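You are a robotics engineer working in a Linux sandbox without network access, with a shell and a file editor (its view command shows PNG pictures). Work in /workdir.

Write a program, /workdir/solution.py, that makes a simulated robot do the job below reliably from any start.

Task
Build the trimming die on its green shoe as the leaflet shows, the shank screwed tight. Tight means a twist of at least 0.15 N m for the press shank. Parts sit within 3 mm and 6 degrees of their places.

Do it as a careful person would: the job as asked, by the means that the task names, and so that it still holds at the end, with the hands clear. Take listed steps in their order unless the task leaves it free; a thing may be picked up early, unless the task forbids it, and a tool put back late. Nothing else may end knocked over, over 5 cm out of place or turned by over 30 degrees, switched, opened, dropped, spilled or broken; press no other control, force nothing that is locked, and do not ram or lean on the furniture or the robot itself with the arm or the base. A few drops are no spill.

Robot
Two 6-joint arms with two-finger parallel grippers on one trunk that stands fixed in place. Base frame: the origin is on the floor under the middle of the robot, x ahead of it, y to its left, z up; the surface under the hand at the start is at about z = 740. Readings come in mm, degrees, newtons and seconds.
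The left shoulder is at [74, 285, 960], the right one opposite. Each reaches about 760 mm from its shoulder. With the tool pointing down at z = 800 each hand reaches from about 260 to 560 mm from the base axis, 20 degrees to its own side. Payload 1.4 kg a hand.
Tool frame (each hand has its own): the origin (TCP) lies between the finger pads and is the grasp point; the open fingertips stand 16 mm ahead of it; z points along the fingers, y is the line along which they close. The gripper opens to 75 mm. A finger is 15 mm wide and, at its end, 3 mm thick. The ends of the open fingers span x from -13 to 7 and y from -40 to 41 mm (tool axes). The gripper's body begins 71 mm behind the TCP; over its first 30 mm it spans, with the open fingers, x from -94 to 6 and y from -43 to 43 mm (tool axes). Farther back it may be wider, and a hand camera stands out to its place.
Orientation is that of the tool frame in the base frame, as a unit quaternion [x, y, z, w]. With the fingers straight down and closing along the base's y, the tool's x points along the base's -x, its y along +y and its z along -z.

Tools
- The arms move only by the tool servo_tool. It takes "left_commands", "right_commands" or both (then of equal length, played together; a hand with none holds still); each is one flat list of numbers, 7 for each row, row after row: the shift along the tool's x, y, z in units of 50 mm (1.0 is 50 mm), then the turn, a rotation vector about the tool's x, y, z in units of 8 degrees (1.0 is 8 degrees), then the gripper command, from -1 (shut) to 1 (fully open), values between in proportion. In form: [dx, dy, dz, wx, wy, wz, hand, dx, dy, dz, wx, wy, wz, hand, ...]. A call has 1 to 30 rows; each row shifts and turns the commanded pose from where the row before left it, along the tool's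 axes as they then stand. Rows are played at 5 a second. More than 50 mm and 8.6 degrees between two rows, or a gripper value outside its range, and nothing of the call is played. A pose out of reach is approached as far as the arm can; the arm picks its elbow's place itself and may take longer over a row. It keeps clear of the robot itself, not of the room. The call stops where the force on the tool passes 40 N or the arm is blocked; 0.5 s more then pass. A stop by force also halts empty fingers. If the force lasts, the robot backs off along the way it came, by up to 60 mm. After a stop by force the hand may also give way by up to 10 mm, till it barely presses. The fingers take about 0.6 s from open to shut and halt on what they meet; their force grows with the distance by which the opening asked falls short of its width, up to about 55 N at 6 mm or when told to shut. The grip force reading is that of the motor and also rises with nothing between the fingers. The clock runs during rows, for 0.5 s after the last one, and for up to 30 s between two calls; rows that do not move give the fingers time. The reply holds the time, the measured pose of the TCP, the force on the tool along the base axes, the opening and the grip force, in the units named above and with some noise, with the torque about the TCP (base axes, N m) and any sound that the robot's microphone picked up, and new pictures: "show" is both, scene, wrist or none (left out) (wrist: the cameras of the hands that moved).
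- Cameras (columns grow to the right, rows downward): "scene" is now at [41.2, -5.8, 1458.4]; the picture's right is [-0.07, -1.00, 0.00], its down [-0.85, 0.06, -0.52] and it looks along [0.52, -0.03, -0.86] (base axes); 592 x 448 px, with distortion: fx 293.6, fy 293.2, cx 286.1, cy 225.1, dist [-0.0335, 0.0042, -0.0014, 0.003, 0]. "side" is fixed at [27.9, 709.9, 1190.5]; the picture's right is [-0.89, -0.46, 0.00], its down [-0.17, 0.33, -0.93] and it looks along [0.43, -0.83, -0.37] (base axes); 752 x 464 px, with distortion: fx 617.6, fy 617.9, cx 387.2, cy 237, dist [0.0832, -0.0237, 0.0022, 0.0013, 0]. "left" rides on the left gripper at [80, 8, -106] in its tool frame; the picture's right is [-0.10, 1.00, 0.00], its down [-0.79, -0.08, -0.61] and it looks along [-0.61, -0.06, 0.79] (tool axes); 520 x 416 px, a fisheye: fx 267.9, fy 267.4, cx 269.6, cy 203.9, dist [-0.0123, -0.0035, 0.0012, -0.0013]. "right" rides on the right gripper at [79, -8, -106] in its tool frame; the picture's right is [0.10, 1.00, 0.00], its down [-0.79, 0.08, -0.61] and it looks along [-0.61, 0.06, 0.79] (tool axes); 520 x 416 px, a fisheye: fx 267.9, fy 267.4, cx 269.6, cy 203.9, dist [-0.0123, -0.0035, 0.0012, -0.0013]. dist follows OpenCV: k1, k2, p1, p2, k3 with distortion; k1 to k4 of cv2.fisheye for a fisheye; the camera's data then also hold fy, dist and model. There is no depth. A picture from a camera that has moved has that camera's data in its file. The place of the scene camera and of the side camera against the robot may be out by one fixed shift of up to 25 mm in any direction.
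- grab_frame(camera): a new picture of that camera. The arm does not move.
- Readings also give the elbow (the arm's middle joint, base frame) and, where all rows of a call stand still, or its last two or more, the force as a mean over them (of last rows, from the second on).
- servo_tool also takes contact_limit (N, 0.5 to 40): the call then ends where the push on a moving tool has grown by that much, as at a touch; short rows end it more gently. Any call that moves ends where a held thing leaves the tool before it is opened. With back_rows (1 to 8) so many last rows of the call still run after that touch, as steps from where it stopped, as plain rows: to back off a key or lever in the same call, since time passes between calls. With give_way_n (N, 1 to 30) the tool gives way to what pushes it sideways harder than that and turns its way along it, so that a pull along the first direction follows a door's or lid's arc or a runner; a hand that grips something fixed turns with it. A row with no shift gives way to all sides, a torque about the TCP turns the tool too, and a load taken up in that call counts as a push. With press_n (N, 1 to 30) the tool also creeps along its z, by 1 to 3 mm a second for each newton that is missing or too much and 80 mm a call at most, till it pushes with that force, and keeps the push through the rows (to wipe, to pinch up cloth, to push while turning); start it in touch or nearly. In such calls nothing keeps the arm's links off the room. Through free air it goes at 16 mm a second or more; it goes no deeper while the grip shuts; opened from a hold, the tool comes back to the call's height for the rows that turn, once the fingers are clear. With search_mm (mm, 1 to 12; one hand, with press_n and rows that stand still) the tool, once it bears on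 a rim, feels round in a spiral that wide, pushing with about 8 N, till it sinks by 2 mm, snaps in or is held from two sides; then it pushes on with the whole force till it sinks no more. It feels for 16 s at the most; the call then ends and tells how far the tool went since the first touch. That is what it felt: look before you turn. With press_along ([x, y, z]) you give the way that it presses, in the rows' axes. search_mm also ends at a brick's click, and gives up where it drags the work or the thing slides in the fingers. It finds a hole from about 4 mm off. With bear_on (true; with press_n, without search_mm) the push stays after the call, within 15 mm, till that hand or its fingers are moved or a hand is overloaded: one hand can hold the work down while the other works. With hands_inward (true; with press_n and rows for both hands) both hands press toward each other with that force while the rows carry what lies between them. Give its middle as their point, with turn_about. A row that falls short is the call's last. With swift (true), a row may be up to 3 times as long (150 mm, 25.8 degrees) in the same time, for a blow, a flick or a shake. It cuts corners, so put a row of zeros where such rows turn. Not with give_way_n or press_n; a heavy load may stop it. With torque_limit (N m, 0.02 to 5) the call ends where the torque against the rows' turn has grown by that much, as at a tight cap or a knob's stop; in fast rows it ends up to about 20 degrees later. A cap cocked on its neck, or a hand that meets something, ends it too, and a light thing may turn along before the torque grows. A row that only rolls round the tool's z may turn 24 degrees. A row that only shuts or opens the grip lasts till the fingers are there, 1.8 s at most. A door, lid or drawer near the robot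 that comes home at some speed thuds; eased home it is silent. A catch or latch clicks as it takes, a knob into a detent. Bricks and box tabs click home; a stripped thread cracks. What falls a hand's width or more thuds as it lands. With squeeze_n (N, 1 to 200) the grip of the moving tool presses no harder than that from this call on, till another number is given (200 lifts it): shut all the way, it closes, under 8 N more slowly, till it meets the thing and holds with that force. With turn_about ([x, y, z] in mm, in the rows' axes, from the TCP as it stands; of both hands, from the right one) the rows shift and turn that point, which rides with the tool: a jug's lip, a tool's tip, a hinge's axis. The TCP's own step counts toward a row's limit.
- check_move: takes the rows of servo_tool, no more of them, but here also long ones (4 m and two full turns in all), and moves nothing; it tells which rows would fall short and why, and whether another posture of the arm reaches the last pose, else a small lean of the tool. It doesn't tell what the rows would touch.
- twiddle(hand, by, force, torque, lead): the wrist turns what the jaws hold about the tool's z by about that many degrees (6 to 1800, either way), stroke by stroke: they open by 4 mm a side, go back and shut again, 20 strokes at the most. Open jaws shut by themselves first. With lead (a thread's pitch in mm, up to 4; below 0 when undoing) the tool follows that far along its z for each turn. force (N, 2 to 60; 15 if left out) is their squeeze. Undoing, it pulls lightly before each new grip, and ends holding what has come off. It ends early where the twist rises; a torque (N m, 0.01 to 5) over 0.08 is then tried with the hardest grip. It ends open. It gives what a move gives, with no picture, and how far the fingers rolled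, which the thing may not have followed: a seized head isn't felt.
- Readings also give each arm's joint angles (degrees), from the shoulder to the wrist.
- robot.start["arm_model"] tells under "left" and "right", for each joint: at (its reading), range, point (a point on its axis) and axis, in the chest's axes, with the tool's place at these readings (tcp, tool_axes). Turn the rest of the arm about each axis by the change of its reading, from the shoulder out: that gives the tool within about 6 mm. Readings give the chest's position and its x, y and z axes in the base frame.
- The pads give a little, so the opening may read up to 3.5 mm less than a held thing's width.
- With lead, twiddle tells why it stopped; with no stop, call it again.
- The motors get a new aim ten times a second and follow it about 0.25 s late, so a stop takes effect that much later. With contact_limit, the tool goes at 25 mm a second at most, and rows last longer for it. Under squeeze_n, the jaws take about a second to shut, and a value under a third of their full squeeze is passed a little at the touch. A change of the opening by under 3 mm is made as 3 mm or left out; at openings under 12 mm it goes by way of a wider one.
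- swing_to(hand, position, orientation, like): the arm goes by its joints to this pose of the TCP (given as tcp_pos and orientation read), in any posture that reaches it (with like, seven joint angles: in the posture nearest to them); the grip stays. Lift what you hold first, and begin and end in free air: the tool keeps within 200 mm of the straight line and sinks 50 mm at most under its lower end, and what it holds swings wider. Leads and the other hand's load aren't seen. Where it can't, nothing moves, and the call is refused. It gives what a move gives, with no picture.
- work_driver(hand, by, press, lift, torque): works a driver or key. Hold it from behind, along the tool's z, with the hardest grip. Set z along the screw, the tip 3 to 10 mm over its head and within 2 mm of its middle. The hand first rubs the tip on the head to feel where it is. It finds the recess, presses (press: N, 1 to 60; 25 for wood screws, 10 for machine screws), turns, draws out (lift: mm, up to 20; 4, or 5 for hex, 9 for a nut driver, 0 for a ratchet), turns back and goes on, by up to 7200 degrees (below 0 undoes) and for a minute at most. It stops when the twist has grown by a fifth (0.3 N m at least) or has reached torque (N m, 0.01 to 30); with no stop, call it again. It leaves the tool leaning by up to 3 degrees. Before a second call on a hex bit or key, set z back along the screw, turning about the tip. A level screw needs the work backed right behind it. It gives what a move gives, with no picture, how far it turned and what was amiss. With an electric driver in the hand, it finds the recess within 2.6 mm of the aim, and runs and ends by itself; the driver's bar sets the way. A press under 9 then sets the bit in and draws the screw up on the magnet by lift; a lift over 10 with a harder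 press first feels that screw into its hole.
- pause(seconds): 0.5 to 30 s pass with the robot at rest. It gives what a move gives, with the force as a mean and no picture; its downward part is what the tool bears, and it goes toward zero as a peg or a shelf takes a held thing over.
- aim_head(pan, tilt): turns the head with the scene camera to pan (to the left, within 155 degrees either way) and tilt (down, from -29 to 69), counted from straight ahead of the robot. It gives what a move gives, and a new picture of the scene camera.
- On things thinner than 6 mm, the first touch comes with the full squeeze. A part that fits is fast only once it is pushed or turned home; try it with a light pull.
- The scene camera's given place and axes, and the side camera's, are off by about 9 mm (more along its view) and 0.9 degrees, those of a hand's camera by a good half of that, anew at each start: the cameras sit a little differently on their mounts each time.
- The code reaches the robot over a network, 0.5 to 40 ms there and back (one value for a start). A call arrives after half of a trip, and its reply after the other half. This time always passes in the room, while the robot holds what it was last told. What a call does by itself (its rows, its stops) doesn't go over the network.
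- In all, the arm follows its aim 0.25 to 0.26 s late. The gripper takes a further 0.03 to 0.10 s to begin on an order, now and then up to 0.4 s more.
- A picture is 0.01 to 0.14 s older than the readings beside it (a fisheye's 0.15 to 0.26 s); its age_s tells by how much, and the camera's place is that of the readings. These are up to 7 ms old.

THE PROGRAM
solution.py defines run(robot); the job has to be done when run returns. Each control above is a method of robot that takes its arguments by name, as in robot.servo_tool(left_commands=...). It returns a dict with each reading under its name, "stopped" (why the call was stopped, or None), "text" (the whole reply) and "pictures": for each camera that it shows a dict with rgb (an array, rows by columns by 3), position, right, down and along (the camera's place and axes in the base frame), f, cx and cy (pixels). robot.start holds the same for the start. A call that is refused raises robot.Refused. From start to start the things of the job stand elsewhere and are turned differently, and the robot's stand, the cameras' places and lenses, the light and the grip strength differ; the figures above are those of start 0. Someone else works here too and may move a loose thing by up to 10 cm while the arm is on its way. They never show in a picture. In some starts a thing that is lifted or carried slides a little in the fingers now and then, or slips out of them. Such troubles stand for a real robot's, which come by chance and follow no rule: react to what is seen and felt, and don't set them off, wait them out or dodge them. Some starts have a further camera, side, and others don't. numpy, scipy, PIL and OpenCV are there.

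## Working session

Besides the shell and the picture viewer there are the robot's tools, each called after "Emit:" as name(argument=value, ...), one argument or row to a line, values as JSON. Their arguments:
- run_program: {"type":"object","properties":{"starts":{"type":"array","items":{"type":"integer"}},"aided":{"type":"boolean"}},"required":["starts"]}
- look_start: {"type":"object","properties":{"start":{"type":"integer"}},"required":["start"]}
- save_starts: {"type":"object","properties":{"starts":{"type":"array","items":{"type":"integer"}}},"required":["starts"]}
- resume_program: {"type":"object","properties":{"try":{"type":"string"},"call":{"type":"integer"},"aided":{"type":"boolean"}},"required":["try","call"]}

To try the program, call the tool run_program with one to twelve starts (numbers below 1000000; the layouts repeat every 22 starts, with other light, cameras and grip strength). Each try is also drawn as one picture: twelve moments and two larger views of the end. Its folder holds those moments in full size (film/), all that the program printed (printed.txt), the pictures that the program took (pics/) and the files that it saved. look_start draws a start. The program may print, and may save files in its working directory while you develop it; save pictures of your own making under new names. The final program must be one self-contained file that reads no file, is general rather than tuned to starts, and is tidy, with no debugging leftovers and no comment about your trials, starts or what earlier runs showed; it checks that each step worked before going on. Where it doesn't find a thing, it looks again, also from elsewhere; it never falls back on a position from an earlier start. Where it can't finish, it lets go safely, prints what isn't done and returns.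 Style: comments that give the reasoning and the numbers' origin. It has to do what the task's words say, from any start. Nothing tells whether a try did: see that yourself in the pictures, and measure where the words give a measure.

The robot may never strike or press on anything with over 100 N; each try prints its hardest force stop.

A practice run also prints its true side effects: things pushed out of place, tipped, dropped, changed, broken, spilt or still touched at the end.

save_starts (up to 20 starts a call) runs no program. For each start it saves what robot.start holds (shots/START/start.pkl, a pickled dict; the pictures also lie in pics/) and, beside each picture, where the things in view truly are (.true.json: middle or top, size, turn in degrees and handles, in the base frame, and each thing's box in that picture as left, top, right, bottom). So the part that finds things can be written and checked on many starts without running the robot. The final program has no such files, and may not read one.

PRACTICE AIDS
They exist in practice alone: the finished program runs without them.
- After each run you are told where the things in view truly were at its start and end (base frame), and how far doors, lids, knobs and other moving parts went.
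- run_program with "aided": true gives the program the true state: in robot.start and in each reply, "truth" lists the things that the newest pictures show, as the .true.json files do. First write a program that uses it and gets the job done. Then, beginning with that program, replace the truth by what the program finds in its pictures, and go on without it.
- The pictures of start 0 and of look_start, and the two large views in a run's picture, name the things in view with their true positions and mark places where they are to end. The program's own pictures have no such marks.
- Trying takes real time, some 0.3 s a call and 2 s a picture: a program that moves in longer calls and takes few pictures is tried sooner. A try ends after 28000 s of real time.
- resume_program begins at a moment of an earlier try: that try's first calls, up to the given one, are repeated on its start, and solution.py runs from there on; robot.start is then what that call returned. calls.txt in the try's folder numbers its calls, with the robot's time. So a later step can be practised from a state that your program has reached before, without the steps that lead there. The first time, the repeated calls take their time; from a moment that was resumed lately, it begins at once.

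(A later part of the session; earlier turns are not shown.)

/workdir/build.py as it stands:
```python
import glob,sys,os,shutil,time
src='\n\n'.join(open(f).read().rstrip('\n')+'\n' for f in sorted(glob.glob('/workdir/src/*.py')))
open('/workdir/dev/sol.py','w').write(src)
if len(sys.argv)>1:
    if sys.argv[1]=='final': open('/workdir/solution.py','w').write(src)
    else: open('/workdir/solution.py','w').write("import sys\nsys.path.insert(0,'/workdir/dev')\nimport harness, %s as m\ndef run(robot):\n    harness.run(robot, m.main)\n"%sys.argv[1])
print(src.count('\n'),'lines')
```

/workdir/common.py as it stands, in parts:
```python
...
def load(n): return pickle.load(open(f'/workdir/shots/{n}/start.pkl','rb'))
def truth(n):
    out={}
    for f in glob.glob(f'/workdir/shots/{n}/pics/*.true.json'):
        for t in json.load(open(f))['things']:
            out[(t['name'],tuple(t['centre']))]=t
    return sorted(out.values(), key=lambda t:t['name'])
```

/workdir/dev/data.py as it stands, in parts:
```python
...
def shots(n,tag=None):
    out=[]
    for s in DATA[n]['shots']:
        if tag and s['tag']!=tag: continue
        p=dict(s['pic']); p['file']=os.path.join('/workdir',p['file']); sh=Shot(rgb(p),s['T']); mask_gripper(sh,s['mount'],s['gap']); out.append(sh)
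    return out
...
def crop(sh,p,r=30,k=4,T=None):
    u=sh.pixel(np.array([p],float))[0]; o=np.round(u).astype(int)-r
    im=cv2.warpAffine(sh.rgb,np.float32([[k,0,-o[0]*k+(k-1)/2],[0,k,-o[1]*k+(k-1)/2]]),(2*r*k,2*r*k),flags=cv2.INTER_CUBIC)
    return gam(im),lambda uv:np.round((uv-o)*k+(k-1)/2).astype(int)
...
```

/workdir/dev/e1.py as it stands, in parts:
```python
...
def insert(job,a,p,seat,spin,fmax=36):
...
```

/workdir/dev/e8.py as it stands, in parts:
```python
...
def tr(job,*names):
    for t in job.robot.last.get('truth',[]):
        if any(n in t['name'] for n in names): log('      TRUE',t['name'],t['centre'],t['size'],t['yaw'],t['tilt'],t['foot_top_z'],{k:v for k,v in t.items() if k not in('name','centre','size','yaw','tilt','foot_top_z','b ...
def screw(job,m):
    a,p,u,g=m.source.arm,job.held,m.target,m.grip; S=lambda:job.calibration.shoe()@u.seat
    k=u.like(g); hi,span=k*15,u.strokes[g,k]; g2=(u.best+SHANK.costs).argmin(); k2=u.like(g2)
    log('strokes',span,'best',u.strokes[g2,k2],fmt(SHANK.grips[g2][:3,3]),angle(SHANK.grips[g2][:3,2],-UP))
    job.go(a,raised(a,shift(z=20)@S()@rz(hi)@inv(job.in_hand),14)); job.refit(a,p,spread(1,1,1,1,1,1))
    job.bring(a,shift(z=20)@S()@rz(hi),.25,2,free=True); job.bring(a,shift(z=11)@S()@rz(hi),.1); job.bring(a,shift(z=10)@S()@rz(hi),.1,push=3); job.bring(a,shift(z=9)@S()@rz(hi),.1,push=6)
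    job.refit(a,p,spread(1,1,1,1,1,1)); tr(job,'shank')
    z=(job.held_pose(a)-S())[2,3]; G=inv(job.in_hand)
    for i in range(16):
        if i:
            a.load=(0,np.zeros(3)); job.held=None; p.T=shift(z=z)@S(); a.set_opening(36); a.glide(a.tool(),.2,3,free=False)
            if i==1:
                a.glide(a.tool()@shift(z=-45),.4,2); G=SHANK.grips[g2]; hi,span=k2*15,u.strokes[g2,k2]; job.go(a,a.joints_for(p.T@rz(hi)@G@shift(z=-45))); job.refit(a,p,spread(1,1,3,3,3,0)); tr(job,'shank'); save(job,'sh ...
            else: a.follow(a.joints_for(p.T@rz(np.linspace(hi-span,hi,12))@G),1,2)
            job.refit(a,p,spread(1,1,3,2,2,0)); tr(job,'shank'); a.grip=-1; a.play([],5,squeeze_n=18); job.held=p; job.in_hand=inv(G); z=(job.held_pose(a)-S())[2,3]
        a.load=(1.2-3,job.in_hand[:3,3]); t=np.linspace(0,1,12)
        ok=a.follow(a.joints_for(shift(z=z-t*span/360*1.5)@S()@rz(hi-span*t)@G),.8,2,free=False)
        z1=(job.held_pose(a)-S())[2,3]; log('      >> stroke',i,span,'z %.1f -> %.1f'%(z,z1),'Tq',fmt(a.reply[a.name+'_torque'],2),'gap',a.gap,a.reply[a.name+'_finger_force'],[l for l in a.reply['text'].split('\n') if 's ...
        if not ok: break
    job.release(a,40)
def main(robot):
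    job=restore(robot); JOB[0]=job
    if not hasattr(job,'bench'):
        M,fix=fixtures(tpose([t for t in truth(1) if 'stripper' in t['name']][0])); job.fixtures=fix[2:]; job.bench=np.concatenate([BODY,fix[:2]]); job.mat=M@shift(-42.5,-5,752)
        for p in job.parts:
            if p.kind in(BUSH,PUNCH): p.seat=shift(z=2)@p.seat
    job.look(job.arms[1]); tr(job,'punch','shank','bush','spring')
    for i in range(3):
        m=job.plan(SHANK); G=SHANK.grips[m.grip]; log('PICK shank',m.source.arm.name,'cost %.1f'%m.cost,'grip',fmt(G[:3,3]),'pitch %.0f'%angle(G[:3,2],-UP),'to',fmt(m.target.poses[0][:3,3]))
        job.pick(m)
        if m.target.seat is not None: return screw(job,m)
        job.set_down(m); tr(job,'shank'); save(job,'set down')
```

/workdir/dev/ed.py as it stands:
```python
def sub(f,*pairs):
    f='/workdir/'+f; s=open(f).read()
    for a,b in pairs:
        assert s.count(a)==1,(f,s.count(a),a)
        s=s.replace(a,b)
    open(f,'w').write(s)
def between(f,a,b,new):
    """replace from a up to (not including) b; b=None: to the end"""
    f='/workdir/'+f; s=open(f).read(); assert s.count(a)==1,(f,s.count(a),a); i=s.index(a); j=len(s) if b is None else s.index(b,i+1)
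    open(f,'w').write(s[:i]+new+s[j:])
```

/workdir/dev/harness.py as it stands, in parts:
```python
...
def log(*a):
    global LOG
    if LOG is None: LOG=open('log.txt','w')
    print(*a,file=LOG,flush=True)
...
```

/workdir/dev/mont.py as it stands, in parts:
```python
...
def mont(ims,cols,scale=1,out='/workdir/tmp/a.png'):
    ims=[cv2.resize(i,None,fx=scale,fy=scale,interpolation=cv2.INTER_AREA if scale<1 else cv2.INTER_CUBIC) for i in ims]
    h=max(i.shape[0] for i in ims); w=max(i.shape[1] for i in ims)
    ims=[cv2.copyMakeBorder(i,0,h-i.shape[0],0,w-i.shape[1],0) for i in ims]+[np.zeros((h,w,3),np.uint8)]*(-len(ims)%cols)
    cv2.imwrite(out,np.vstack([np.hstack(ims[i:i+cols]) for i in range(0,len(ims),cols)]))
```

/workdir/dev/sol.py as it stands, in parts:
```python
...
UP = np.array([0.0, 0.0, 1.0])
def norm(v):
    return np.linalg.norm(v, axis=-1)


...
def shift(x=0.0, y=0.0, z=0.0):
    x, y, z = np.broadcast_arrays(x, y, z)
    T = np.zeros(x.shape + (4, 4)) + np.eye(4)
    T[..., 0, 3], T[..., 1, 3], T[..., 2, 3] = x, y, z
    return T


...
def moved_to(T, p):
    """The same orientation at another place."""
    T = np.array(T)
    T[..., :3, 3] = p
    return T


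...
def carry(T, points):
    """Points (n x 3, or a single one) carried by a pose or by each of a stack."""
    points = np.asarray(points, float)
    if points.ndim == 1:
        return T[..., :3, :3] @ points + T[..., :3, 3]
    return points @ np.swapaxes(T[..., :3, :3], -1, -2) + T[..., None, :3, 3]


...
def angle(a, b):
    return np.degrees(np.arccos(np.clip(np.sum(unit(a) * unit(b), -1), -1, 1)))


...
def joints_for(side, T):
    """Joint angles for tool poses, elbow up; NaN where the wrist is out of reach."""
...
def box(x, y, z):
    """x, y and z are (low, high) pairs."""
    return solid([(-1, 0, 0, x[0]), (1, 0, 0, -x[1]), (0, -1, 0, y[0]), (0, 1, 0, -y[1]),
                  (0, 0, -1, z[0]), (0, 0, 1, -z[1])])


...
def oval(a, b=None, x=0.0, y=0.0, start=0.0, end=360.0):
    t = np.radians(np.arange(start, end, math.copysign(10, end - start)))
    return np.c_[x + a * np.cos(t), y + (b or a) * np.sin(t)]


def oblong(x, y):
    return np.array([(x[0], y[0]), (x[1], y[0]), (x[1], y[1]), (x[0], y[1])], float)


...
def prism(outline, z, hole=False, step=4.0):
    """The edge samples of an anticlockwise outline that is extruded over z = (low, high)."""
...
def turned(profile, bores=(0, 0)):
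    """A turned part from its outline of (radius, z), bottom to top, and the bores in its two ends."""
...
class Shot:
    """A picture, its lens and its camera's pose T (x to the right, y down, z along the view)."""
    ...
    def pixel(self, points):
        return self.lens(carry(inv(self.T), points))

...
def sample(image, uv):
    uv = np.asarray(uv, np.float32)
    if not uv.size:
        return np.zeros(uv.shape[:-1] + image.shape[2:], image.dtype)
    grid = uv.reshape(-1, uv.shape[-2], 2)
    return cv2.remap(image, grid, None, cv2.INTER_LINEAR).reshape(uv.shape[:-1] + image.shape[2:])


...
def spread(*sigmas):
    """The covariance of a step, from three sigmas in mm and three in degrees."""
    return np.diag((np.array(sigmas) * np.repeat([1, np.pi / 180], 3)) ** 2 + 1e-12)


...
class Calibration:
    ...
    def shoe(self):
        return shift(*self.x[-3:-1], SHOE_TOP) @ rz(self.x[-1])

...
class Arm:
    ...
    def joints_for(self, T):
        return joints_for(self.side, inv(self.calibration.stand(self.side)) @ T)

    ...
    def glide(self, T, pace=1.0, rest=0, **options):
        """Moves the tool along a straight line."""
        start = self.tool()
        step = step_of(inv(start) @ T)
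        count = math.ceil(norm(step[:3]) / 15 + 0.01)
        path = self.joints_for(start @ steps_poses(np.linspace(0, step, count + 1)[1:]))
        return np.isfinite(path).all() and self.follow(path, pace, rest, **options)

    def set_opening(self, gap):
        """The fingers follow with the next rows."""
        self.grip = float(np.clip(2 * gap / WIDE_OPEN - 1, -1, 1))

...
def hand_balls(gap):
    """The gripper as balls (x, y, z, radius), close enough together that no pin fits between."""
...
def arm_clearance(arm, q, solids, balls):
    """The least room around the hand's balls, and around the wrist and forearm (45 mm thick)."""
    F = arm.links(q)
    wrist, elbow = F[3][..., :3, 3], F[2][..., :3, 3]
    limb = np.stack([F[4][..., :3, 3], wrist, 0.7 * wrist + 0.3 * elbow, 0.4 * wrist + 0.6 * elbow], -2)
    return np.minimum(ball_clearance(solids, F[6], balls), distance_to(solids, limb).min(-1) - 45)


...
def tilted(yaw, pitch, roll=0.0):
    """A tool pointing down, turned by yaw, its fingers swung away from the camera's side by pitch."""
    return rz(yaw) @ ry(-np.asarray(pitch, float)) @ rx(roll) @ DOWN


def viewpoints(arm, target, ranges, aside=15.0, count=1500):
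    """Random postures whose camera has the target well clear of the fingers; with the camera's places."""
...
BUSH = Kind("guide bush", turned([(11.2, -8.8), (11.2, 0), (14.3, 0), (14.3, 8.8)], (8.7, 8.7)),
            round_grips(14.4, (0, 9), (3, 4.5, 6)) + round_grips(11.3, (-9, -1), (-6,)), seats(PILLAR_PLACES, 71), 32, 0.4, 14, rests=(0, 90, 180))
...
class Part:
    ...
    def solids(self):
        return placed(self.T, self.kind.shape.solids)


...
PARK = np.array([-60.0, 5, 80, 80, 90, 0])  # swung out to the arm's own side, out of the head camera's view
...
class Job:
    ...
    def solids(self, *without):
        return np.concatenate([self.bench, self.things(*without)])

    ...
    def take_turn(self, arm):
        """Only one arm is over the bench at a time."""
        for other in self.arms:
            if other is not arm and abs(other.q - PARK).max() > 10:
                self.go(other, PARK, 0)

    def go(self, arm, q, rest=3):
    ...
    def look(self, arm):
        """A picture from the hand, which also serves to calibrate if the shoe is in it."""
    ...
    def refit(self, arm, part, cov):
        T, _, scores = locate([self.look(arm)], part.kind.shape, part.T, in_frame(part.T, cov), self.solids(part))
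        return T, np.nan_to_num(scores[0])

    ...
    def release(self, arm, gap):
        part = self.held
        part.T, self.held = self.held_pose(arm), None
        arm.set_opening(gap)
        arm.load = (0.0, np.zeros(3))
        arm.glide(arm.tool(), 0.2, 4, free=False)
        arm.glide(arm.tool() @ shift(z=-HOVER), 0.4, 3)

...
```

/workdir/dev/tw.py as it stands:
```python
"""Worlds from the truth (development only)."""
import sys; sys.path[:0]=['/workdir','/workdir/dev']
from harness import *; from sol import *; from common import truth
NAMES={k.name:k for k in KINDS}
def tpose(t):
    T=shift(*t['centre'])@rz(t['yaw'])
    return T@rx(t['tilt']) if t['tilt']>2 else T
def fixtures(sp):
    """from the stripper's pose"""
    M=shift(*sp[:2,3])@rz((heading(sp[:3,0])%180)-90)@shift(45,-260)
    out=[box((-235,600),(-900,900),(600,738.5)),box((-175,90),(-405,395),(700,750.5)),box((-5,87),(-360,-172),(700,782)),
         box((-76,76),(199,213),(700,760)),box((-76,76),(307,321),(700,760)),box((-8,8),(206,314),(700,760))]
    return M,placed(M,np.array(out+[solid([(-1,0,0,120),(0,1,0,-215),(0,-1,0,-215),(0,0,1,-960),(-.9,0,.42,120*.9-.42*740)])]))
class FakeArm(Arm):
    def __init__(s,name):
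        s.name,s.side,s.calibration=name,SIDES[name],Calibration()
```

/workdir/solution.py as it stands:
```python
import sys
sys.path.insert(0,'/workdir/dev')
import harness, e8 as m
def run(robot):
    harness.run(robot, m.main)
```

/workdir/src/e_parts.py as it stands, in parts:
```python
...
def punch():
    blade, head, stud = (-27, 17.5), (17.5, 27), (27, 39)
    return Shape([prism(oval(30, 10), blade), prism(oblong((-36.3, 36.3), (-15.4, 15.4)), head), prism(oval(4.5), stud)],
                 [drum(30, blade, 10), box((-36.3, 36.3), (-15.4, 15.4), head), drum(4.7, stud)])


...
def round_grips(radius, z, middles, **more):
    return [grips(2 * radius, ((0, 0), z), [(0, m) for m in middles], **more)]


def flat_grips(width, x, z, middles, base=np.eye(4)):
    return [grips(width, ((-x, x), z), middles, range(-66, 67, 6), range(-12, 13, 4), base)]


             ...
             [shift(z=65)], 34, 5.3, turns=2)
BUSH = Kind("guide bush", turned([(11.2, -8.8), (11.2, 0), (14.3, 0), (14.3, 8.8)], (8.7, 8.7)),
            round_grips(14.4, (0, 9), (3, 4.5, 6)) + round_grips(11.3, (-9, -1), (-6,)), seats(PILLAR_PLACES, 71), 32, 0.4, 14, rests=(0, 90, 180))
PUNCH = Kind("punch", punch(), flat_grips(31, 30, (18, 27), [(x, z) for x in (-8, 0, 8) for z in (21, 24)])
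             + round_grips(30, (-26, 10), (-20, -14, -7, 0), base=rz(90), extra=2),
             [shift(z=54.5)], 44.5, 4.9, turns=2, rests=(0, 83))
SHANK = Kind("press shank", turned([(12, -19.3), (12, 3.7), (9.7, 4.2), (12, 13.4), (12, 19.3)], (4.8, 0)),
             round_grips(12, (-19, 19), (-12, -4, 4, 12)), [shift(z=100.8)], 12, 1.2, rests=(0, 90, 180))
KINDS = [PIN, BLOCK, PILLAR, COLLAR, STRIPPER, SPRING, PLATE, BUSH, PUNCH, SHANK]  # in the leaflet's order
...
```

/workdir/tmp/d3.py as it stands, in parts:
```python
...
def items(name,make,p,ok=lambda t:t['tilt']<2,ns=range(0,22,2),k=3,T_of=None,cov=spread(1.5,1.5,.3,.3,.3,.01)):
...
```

```bash
cd /workdir && grep -E "PICK|TRUE|>>|strokes|==|Trace|Error" runs/026_start1/log.txt | cut -c1-170; grep -A14 strokes runs/026_start1/log.txt | cut -c1-150
```

```text
      TRUE die spring [528.0, 36.0, 830.0] [27.0, 27.0, 28.0] -165.0 0 [816.0, 844.0] {}
      TRUE guide bush [531.0, -115.0, 855.0] [29.0, 29.0, 18.0] 106.0 1 [846.0, 864.0] {}
      TRUE die spring [530.0, -116.0, 830.0] [27.0, 27.0, 28.0] 3.0 0 [816.0, 844.0] {}
      TRUE guide bush [529.0, 37.0, 856.0] [29.0, 29.0, 18.0] 1.0 0 [847.0, 865.0] {}
      TRUE punch plate [530.0, -39.0, 849.0] [192.0, 46.0, 10.0] -89.0 0 [844.0, 854.0] {}
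      TRUE trimming punch [530.0, -38.0, 844.0] [74.0, 32.0, 64.0] -89.0 0 [812.0, 876.0] {}
      TRUE press shank [432.0, -140.0, 765.0] [25.0, 25.0, 40.0] -60.0 90 [751.0, 778.0] {}
PICK shank left cost 25.0 grip [-12.0 0.0 -9.0] pitch 90 to [529.0 -39.0 886.8]
strokes 60.0 best 105.0 [-3.2 0.0 6.4] 54.00000000008327
      >> stroke 0 60.0 z 4.7 -> 3.6 Tq [-0.13 -0.13 0.03] gap 23.8 60.0 []
      TRUE press shank [531.0, -39.0, 889.0] [25.0, 25.0, 40.0] 179.0 0 [868.0, 909.0] {}
== checkpoint 440 shank on t=802
      >> stroke 1 105.0 z 4.6 -> 4.0 Tq [0.00 0.02 0.06] gap 24.3 16.0 []
      >> stroke 2 105.0 z 3.6 -> 3.0 Tq [-0.05 0.06 0.05] gap 24.3 15.6 []
      >> stroke 3 105.0 z 3.5 -> 2.8 Tq [-0.07 -0.04 0.04] gap 24.3 16.3 []
      >> stroke 4 105.0 z 2.4 -> 1.9 Tq [-0.10 0.00 0.07] gap 24.3 15.6 []
      >> stroke 5 105.0 z 2.6 -> 2.0 Tq [-0.04 0.03 0.03] gap 24.3 14.3 []
      >> stroke 6 105.0 z 2.4 -> 2.0 Tq [0.01 -0.02 0.03] gap 24.3 10.9 []
      >> stroke 7 105.0 z 2.6 -> 2.1 Tq [-0.01 0.09 0.07] gap 24.3 15.2 []
      >> stroke 8 105.0 z 1.4 -> 0.7 Tq [0.01 0.09 0.06] gap 24.3 16.2 []
      >> stroke 9 105.0 z 0.6 -> -0.1 Tq [-0.07 0.01 0.02] gap 24.3 16.3 []
      >> stroke 10 105.0 z -0.1 -> -0.8 Tq [-0.02 -0.09 0.19] gap 24.3 17.1 []
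      >> stroke 11 105.0 z 0.0 -> -0.9 Tq [0.02 0.06 0.17] gap 24.3 17.5 []
      >> stroke 12 105.0 z -1.7 -> -2.5 Tq [0.07 0.09 0.19] gap 24.6 16.7 []
      >> stroke 13 105.0 z -1.5 -> -2.3 Tq [-0.01 0.01 0.19] gap 24.5 17.6 []
      >> stroke 14 105.0 z -1.9 -> -2.2 Tq [0.01 0.04 0.15] gap 24.5 18.2 []
      >> stroke 15 105.0 z -2.4 -> -2.6 Tq [0.03 -0.01 0.16] gap 24.6 18.2 []
strokes 60.0 best 105.0 [-3.2 0.0 6.4] 54.00000000008327
    429   784 l go       at [1.7 0.2 135.1] miss [1.7 0.2 0.3 0.1 -0.4 0.2] load 1 F [-0 -0 0] gap 23.8 
      fit refit ['press shank'] pic 2 shoe 0.00 0 False score [0.54] moved [0.3 -0.9 -1.4 3.1 0.8 0.0] at [1.9 -0.7 133.7]
    431   786 l          at [1.1 -0.0 121.2] miss [1.1 -0.0 0.4 -0.4 0.6 0.4] load 1 F [-1 2 0] gap 23.8 
    432   788 l          at [-0.5 -0.3 112.6] miss [-0.5 -0.3 0.8 -0.3 -0.0 -0.2] load 1 F [-2 3 -0] gap 23.8 
    433   789 l          at [0.1 1.3 105.2] miss [0.1 1.3 -5.6 0.2 -0.6 0.1] load -2 F [-2 2 2] gap 23.8 
    434   791 l          at [-0.5 1.2 105.5] miss [-0.5 1.2 -4.3 0.2 -0.6 -0.1] load -5 F [-0 -1 1] gap 23.8 
      fit refit ['press shank'] pic 3 shoe 0.00 0 False score [0.40] moved [0.3 -1.4 -0.9 2.4 0.2 0.0] at [-0.2 -0.2 104.6]
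    436   794 l          at [2.1 0.5 104.4] miss [2.1 0.5 -0.9 0.1 0.2 0.4] load -2 F [-3 2 4] gap 23.8 
      >> stroke 0 60.0 z 4.7 -> 3.6 Tq [-0.13 -0.13 0.03] gap 23.8 60.0 []
    437   796 l          at [10.3 9.4 95.5] miss [-0.2 0.3 -2.3 0.6 -0.2 -0.4] load 0 F [-1 1 2] gap 35.8 
    438   797 l          at [40.9 40.5 96.3] miss [-1.2 -0.7 0.8 0.0 0.1 -0.2] load 0 F [1 -1 -2] gap 35.8 
    439   802 l go       at [-10.8 39.1 135.3] miss [-0.6 0.8 -1.9 0.1 0.1 -0.1] load 0 F [-4 4 1] gap 35.8 
      fit refit ['press shank'] pic 4 shoe 0.88 23 False score [0.40] moved [-0.0 1.4 2.1 0.8 0.5 -0.0] at [-0.0 1.4 106.5]
      TRUE press shank [531.0, -39.0, 889.0] [25.0, 25.0, 40.0] 179.0 0 [868.0, 909.0] {}
```

View /workdir/runs/026_start1/film.png

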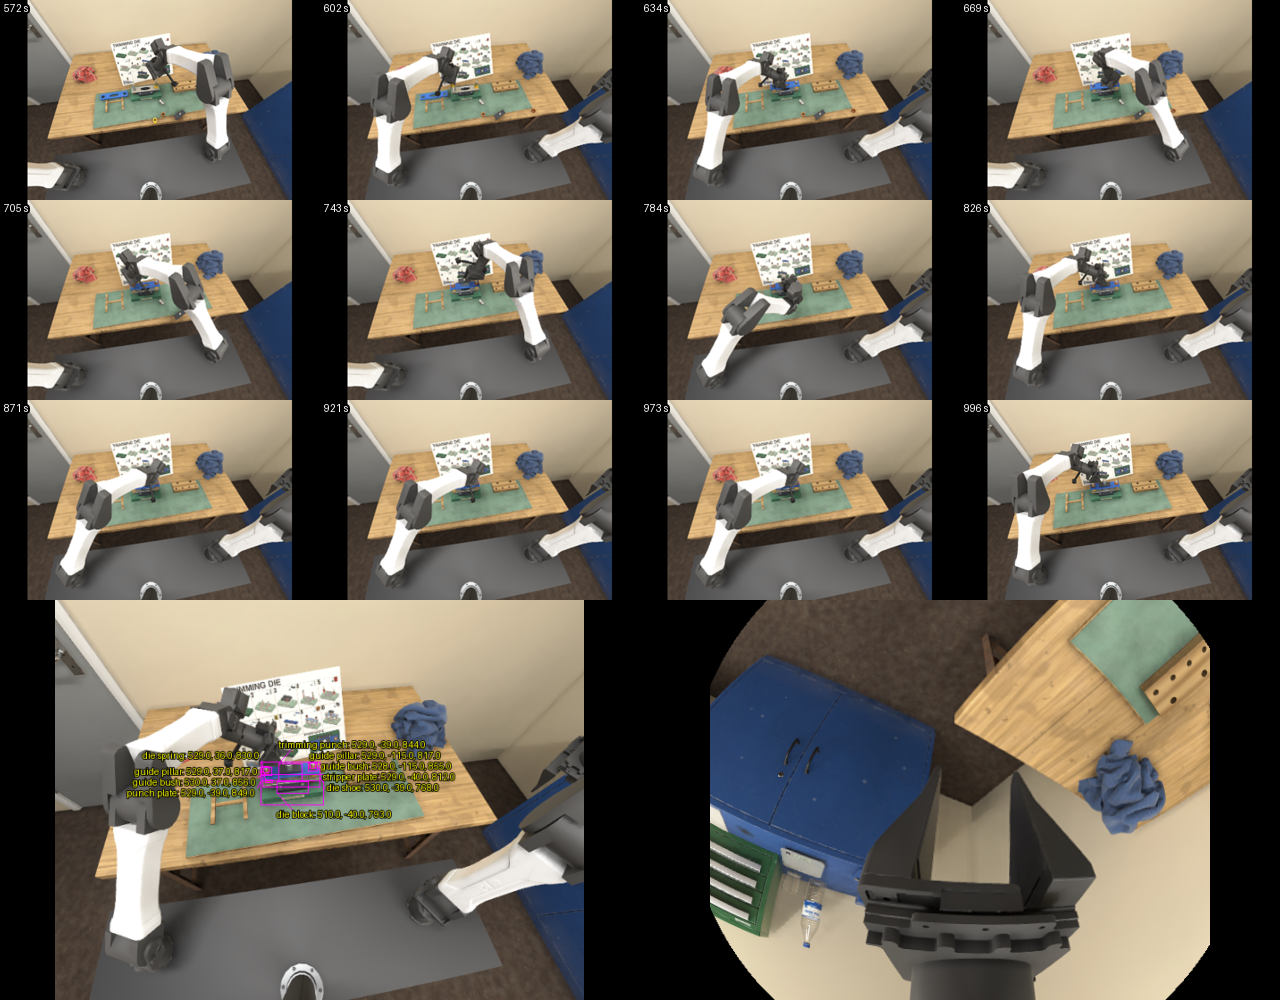

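```bash
cd /workdir && python3 - <<'E'
import sys; sys.path.insert(0,'dev')
from ed import *
sub('dev/e8.py',('squeeze_n=18','squeeze_n=38 if i<13 else 200'),('range(16)','range(15)'),
("a.load=(1.2-3,job.in_hand[:3,3]); t=","z=max(z,0); a.load=(1.2-3,job.in_hand[:3,3]); t="),
("[l for l in a.reply['text'].split('\\n') if 'sound' in l or 'heard' in l]","[(k,v) for k,v in a.reply.items() if not any(w in k for w in('left','right','clock','text','pict','chest','head','stop','truth'))]"),
("job.refit(a,p,spread(1,1,3,2,2,0)); tr(job,'shank'); a.grip","a.grip"),
("    job.release(a,40)\n","""    job.release(a,40); job.parts[-1].T=S(); S=job.calibration.shoe(); out=[]
    for a in job.arms:
        job.take_turn(a); a.set_opening(75)
        for tgt in ((0,0,95),(76*a.side*np.sign(S[1,0]),0,72)):
            tgt=carry(S,tgt); q,eyes=viewpoints(a,tgt,(130,170),10,6000); ok=arm_clearance(a,q,job.solids(),hand_balls(75))>12; q,eyes=q[ok],eyes[ok]
            k=np.argmax(angle(eyes-tgt,UP)*(eyes[:,0]<tgt[0]-40)); job.go(a,q[k]); s=job.look(a); tr(job,'shank','bush','punch'); out.append((s.picture,s.T,s.free,tgt,job.calibration.shoe())); log('view',angle(eyes-tgt,UP)[k])
    pickle.dump(out,open('close.pkl','wb')); job.go(a,PARK); job.robot.aim_head(pan=0,tilt=58)
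"""),
("    for i in range(3):\n","""    a=job.arms[1]; b=[p for p in job.parts if p.kind is BUSH]; b.sort(key=lambda p:-p.T[1,3]); b=b[0]
    top=b.T[:3,3]+(-11.5,0,9); top[2]=865; edge=np.array([5,0,15.]); T=moved_to(tilted(0,38),top)@shift(*-edge); a=job.arms[0]; job.take_turn(a); a.set_opening(3)
    job.go(a,a.joints_for(shift(z=30)@T)); a.glide(T,.1,1,free=False)
    for push in(4,12,20,25,2): a.load=(-push,edge); a.glide(shift(z=-2)@T,.1,2,free=False)
    a.load=(0,edge); a.glide(shift(z=40)@T,.3,2); job.look(a); tr(job,'bush')
    for i in range(3):
"""))
E
python3 build.py e8
```

```text
1466 lines
```

Emit:
resume_program(
  try="025_start1",
  call=420,
  aided=true,
)

```text
start 1: the program ran to its end; ended at 1018 s after 97 calls; force stops 0; side effects: none; picture: runs/027_start1/film.png
truly, at the start (base frame, mm): die shoe middle [529.0, -39.0, 768.0], turned 91.0 degrees; dowel pin middle [358.0, -352.0, 774.0], turned 149.0 degrees; dowel pin middle [589.0, -200.0, 774.0], turned -72.0 degrees; dowel pin middle [575.0, -443.0, 774.0], turned 74.0 degrees; dowel pin middle [350.0, -439.0, 774.0], turned 168.0 degrees; die block middle [328.0, 238.0, 761.0], turned 77.0 degrees; guide pillar middle [576.0, -288.0, 819.0], turned -88.0 degrees; stop collar middle [344.0, -396.0, 764.0], turned 174.0 degrees; die spring middle [311.0, -74.0, 754.0], turned 71.0 degrees; guide bush middle [340.0, -131.0, 761.0], turned 88.0 degrees; die block middle [321.0, 93.0, 761.0], turned 152.0 degrees; guide pillar middle [580.0, -388.0, 819.0], turned -88.0 degrees; stop collar middle [408.0, -227.0, 764.0], turned -58.0 degrees; die spring middle [440.0, -273.0, 766.0], turned 7.0 degrees; guide bush middle [322.0, -478.0, 749.0], turned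 -11.0 degrees; stripper plate middle [448.0, 183.0, 764.0], turned -88.0 degrees
truly, at the end (base frame, mm): die shoe middle [530.0, -39.0, 768.0], turned 90.0 degrees; dowel pin middle [505.0, -78.0, 778.0], turned -135.0 degrees; dowel pin middle [505.0, -2.0, 778.0], turned -105.0 degrees; die block middle [510.0, -40.0, 793.0], turned -89.0 degrees; guide pillar middle [529.0, -115.0, 817.0], turned -90.0 degrees; stop collar middle [530.0, -115.0, 796.0], turned -176.0 degrees; die spring middle [531.0, 37.0, 830.0], turned -166.0 degrees; guide bush middle [527.0, -115.0, 855.0], turned 103.0 degrees; guide pillar middle [531.0, 37.0, 817.0], turned -22.0 degrees; stop collar middle [530.0, 37.0, 796.0], turned -106.0 degrees; die spring middle [529.0, -116.0, 830.0], turned 1.0 degrees; guide bush middle [532.0, 37.0, 854.0], turned -2.0 degrees; stripper plate middle [530.0, -39.0, 812.0], turned -90.0 degrees; punch plate middle [530.0, -39.0, 849.0], turned -92.0 degrees; trimming punch middle [530.0, -39.0, 844.0], turned -93.0 degrees; press shank middle [530.0, -39.0, 884.0], turned -128.0 degrees
calls 97 clock 1018.3 cpu 8
```

```bash
cd /workdir && grep -E "PICK|TRUE (g|pr)|>>|strokes|==|Trace|Error|view" runs/027_start1/log.txt | cut -c1-150; python3 - <<'E'
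import sys; sys.path[:0]=['/workdir/dev']
from data import *
ims=[]
for pic,T,free,tgt,S in pickle.load(open('runs/027_start1/close.pkl','rb')):
    s=Shot(pic,T); ims.append(crop(s,tgt,75,4)[0])
mont(ims,2,.8)
E
```

```text
      TRUE guide bush [531.0, -115.0, 855.0] [29.0, 29.0, 18.0] 106.0 1 [846.0, 864.0] {}
      TRUE guide bush [529.0, 37.0, 856.0] [29.0, 29.0, 18.0] 1.0 0 [847.0, 865.0] {}
      TRUE press shank [432.0, -140.0, 765.0] [25.0, 25.0, 40.0] -60.0 90 [751.0, 778.0] {}
      TRUE guide bush [531.0, -115.0, 855.0] [29.0, 29.0, 18.0] 105.0 1 [846.0, 864.0] {}
      TRUE guide bush [531.0, 37.0, 854.0] [29.0, 29.0, 18.0] -1.0 0 [845.0, 863.0] {}
PICK shank left cost 25.0 grip [-12.0 0.0 -9.0] pitch 90 to [529.0 -39.0 886.8]
strokes 60.0 best 105.0 [-3.2 0.0 6.4] 54.00000000008327
      >> stroke 0 60.0 z 4.6 -> 3.7 Tq [0.09 0.00 0.03] gap 24.0 60.0 []
      TRUE press shank [531.0, -39.0, 889.0] [25.0, 25.0, 40.0] 177.0 0 [868.0, 909.0] {}
== checkpoint 449 shank on t=822
      >> stroke 1 105.0 z 3.1 -> 2.7 Tq [-0.07 0.08 0.08] gap 24.2 33.3 []
      >> stroke 2 105.0 z 2.0 -> 1.6 Tq [-0.07 0.01 0.11] gap 24.3 33.8 []
      >> stroke 3 105.0 z 2.0 -> 1.5 Tq [-0.12 -0.04 0.01] gap 24.2 33.3 []
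      >> stroke 4 105.0 z 1.4 -> 0.8 Tq [-0.10 -0.01 0.05] gap 24.3 33.4 []
      >> stroke 5 105.0 z 0.0 -> -0.4 Tq [-0.12 -0.04 0.05] gap 24.2 34.8 []
      >> stroke 6 105.0 z 0.0 -> -1.1 Tq [0.07 0.09 0.06] gap 24.3 33.8 []
      >> stroke 7 105.0 z 0.0 -> -1.0 Tq [-0.07 0.07 0.07] gap 24.0 34.7 []
      >> stroke 8 105.0 z 0.0 -> -1.5 Tq [0.09 0.06 0.10] gap 24.3 34.0 []
      >> stroke 9 105.0 z 0.0 -> -2.1 Tq [0.04 0.07 0.10] gap 24.2 33.0 []
      >> stroke 10 105.0 z 0.0 -> -2.5 Tq [0.06 -0.06 0.34] gap 24.3 33.5 []
      >> stroke 11 105.0 z 0.0 -> -1.9 Tq [0.03 -0.11 0.32] gap 24.3 33.0 []
      >> stroke 12 105.0 z 0.0 -> -0.9 Tq [0.05 -0.11 0.31] gap 24.2 33.0 []
      >> stroke 13 105.0 z 0.0 -> -1.9 Tq [0.08 -0.14 0.54] gap 24.0 59.9 []
      >> stroke 14 105.0 z 0.0 -> -2.1 Tq [0.07 -0.12 0.55] gap 24.0 59.5 []
      TRUE guide bush [527.0, -115.0, 855.0] [29.0, 29.0, 18.0] 103.0 1 [846.0, 864.0] {}
      TRUE guide bush [532.0, 37.0, 854.0] [29.0, 29.0, 18.0] -2.0 0 [845.0, 863.0] {}
view 72.58002811197004
      TRUE guide bush [527.0, -115.0, 855.0] [29.0, 29.0, 18.0] 103.0 1 [846.0, 864.0] {}
      TRUE guide bush [532.0, 37.0, 854.0] [29.0, 29.0, 18.0] -2.0 0 [845.0, 863.0] {}
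view 72.58002811197005
      TRUE guide bush [527.0, -115.0, 855.0] [29.0, 29.0, 18.0] 103.0 1 [846.0, 864.0] {}
      TRUE guide bush [532.0, 37.0, 854.0] [29.0, 29.0, 18.0] -2.0 0 [845.0, 863.0] {}
view 73.98874874283955
      TRUE guide bush [527.0, -115.0, 855.0] [29.0, 29.0, 18.0] 103.0 1 [846.0, 864.0] {}
      TRUE guide bush [532.0, 37.0, 854.0] [29.0, 29.0, 18.0] -2.0 0 [845.0, 863.0] {}
      TRUE press shank [530.0, -39.0, 884.0] [25.0, 25.0, 40.0] -128.0 0 [864.0, 905.0] {}
view 73.98874874283955
```

View /workdir/tmp/a.png

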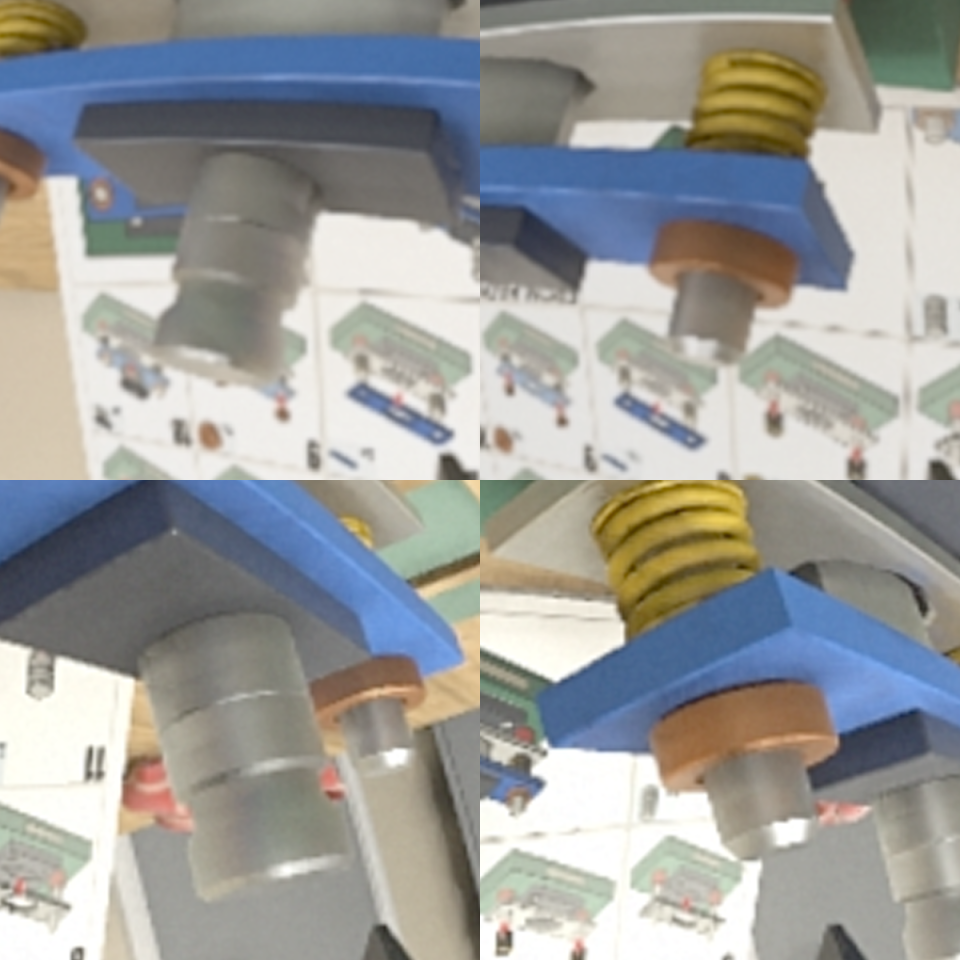

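```bash
cd /workdir
python3 - <<'E'
import sys; sys.path.insert(0,'dev')
from ed import *
sub('src/e_parts.py',
('(-27, 17.5), (17.5, 27), (27, 39)','(-26, 16), (16, 26), (26, 38)'),
('prism(oblong((-36.3, 36.3), (-15.4, 15.4)), head)','prism(oblong((-36.6, 36.6), (-15.6, 15.6)), head)'),
('box((-36.3, 36.3), (-15.4, 15.4), head)','box((-37, 37), (-16, 16), head)'),
('turned([(11.2, -8.8), (11.2, 0), (14.3, 0), (14.3, 8.8)], (8.7, 8.7))','turned([(11.2, -8.8), (11.2, 0.7), (14.3, 0.7), (14.3, 8.8)], (8.7, 8.7))'),
('round_grips(14.4, (0, 9), (3, 4.5, 6))','round_grips(14.4, (1, 9), (3.5, 5, 6.5))'),('71), 32, 0.4','69), 34, 0.4'),
('flat_grips(31, 30, (18, 27), [(x, z) for x in (-8, 0, 8) for z in (21, 24)])','flat_grips(32, 30, (16, 26), [(x, z) for x in (-8, 0, 8) for z in (20, 23)])'),
('[shift(z=54.5)], 44.5, 4.9, turns=2, rests=(0, 83)','[shift(z=54)], 42, 4.9, turns=2, rests=(0, 82)'),
('turned([(12, -19.3), (12, 3.7), (9.7, 4.2), (12, 13.4), (12, 19.3)], (4.8, 0))','turned([(12.3, -20), (12.3, 4), (10, 4.5), (12.3, 14), (12.3, 18), (10.5, 20)], (4.8, 0))'),
('round_grips(12, (-19, 19)','round_grips(12.5, (-19, 19)'),('shift(z=100.8)','shift(z=100)'))
E
python3 build.py; cat > tmp/c1.py <<'E'
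import sys; sys.path[:0]=['/workdir/dev']
from tw import *; from data import *
out={}
for n in range(22):
    S=shots(n); tr=truth(n)
    parts=[(t['name'],tpose(t),t['tilt']) for t in tr if t['name'] in NAMES and t['name']!='punch plate']
    M,fix=fixtures([p[1] for p in parts if p[0]=='stripper plate'][0])
    pts={'mat':carry(M,[(x,y,752) for x in range(-165,85,10) for y in range(-395,390,10)]),'wood':carry(M,[(x,y,740) for x in range(-220,250,15) for y in (-470,-440,-420,420,440,470)]),
      'rack':carry(M,[(x,y,782) for x in (40,45) for y in range(-340,-190,10)]),'blue':carry(M,[(45+x,260+y,770) for x in(-16,16) for y in range(-60,60,10)]),'shoe':carry(DATA[n]['shoe'],[(x,y,0) for x in range(-90,90,10) for y in (-45,45)])}
    def add(k,p): pts[k]=np.r_[pts.get(k,np.zeros((0,3))),p]
    for name,T,tilt in parts:
        if tilt>5: continue
        if 'pin' in name: add('pin',carry(T,[(0,0,z) for z in(-12,-4,4,12,20)]))
        if 'pillar' in name: add('pillar',carry(T,[(0,0,z) for z in(-12,10,30,55)]))
        if 'block' in name: add('block',carry(T,[(x,-8,4) for x in(-20,0,20)]))
        if 'stripper' in name: add('stripper',carry(T,[(x,0,4) for x in(-50,50)]))
        for w in('collar','spring','bush'):
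            if w in name: add(w,carry(T,np.c_[oval(11)[::4],np.full(9,6)]))
    add('shank',[(*SHANK_AT[n],758)]); add('punch',[(*PUNCH_AT[n],775)])
    for s in S:
        L=np.log(cv2.GaussianBlur(s.rgb,(0,0),.7).astype(np.float32)+10); get=lambda p:(lambda u:sample(L,u)[(sample(s.free,u)>0)&(norm(p-s.T[:3,3])<450)])(s.pixel(p))
        m=get(pts['mat'])
        if len(m)<100: continue
        ref=np.median(m,0); out.setdefault('ref',[]).append(ref[None])
        for k,p in pts.items(): out.setdefault(k,[]).append(get(p)-ref)
pickle.dump(out,open('tmp/col.pkl','wb'))
W=600; im=np.full((W,2*W,3),255,np.uint8)
cols=dict(mat=(0,160,0),wood=(60,140,180),rack=(120,120,220),blue=(255,0,0),shoe=(0,80,0),pin=(255,0,255),pillar=(160,0,160),block=(0,0,0),stripper=(255,255,0),collar=(0,0,255),spring=(0,220,220),bush=(0,128,255),shank=(128,128,128),punch=(90,40,40))
for k,v in out.items():
    v=np.vstack(v); f=np.c_[v.mean(1),v[:,0]-v[:,1],v[:,2]-v[:,1]]; print('%-9s'%k,len(v),*[np.percentile(f[:,i],[10,50,90]) for i in range(3)])
    if k!='ref':
        for l,a,b in f[np.random.permutation(len(f))[:400]]:
            cv2.circle(im,(int(220+a*260),int(220-b*260)),1,cols[k],-1); cv2.circle(im,(int(W+220+a*260),int(250-l*200)),1,cols[k],-1)
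for i,(k,c) in enumerate(cols.items()): cv2.putText(im,k,(5,15+i*16),0,.5,c)
cv2.imwrite('tmp/a.png',im)
E
python3 tmp/c1.py
```

```text
1466 lines
ref       735 [4.65 4.82 5.01] [-0.31 -0.22 -0.12] [-0.25 -0.18 -0.1 ]
mat       543315 [-0.34  0.    0.17] [-0.14  0.03  0.25] [-0.08  0.01  0.07]
wood      17226 [-0.2   0.14  0.31] [0.29 0.36 0.43] [-0.27 -0.19 -0.11]
rack      5491 [-0.09  0.07  0.21] [0.31 0.4  0.49] [-0.22 -0.17 -0.09]
blue      4629 [-0.08  0.07  0.17] [-0.27 -0.19 -0.1 ] [0.54 0.63 0.68]
shoe      16865 [-0.11 -0.02  0.06] [-0.2  -0.13 -0.06] [-0.08 -0.04 -0.01]
block     898 [-0.31 -0.11  0.11] [0.15 0.2  0.3 ] [0.15 0.21 0.25]
spring    2903 [-0.7  -0.14  0.27] [0.24 0.38 0.48] [-1.18 -0.87 -0.55]
pin       4215 [-0.36 -0.15  0.49] [0.06 0.19 0.36] [-0.1   0.04  0.15]
bush      3304 [-0.41 -0.02  0.34] [0.4  0.58 0.69] [-0.36 -0.26 -0.16]
pillar    1402 [-0.25 -0.09  0.32] [0.17 0.28 0.37] [-0.1  -0.02  0.12]
collar    4353 [-1.03 -0.41 -0.05] [0.84 1.05 1.32] [-0.08  0.01  0.07]
stripper  433 [0.26 0.41 0.74] [0.18 0.24 0.33] [0.03 0.1  0.15]
shank     195 [-0.08  0.31  0.59] [0.13 0.21 0.3 ] [0.05 0.13 0.2 ]
punch     278 [-0.56 -0.18  0.42] [0.14 0.22 0.3 ] [0.07 0.2  0.25]
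```

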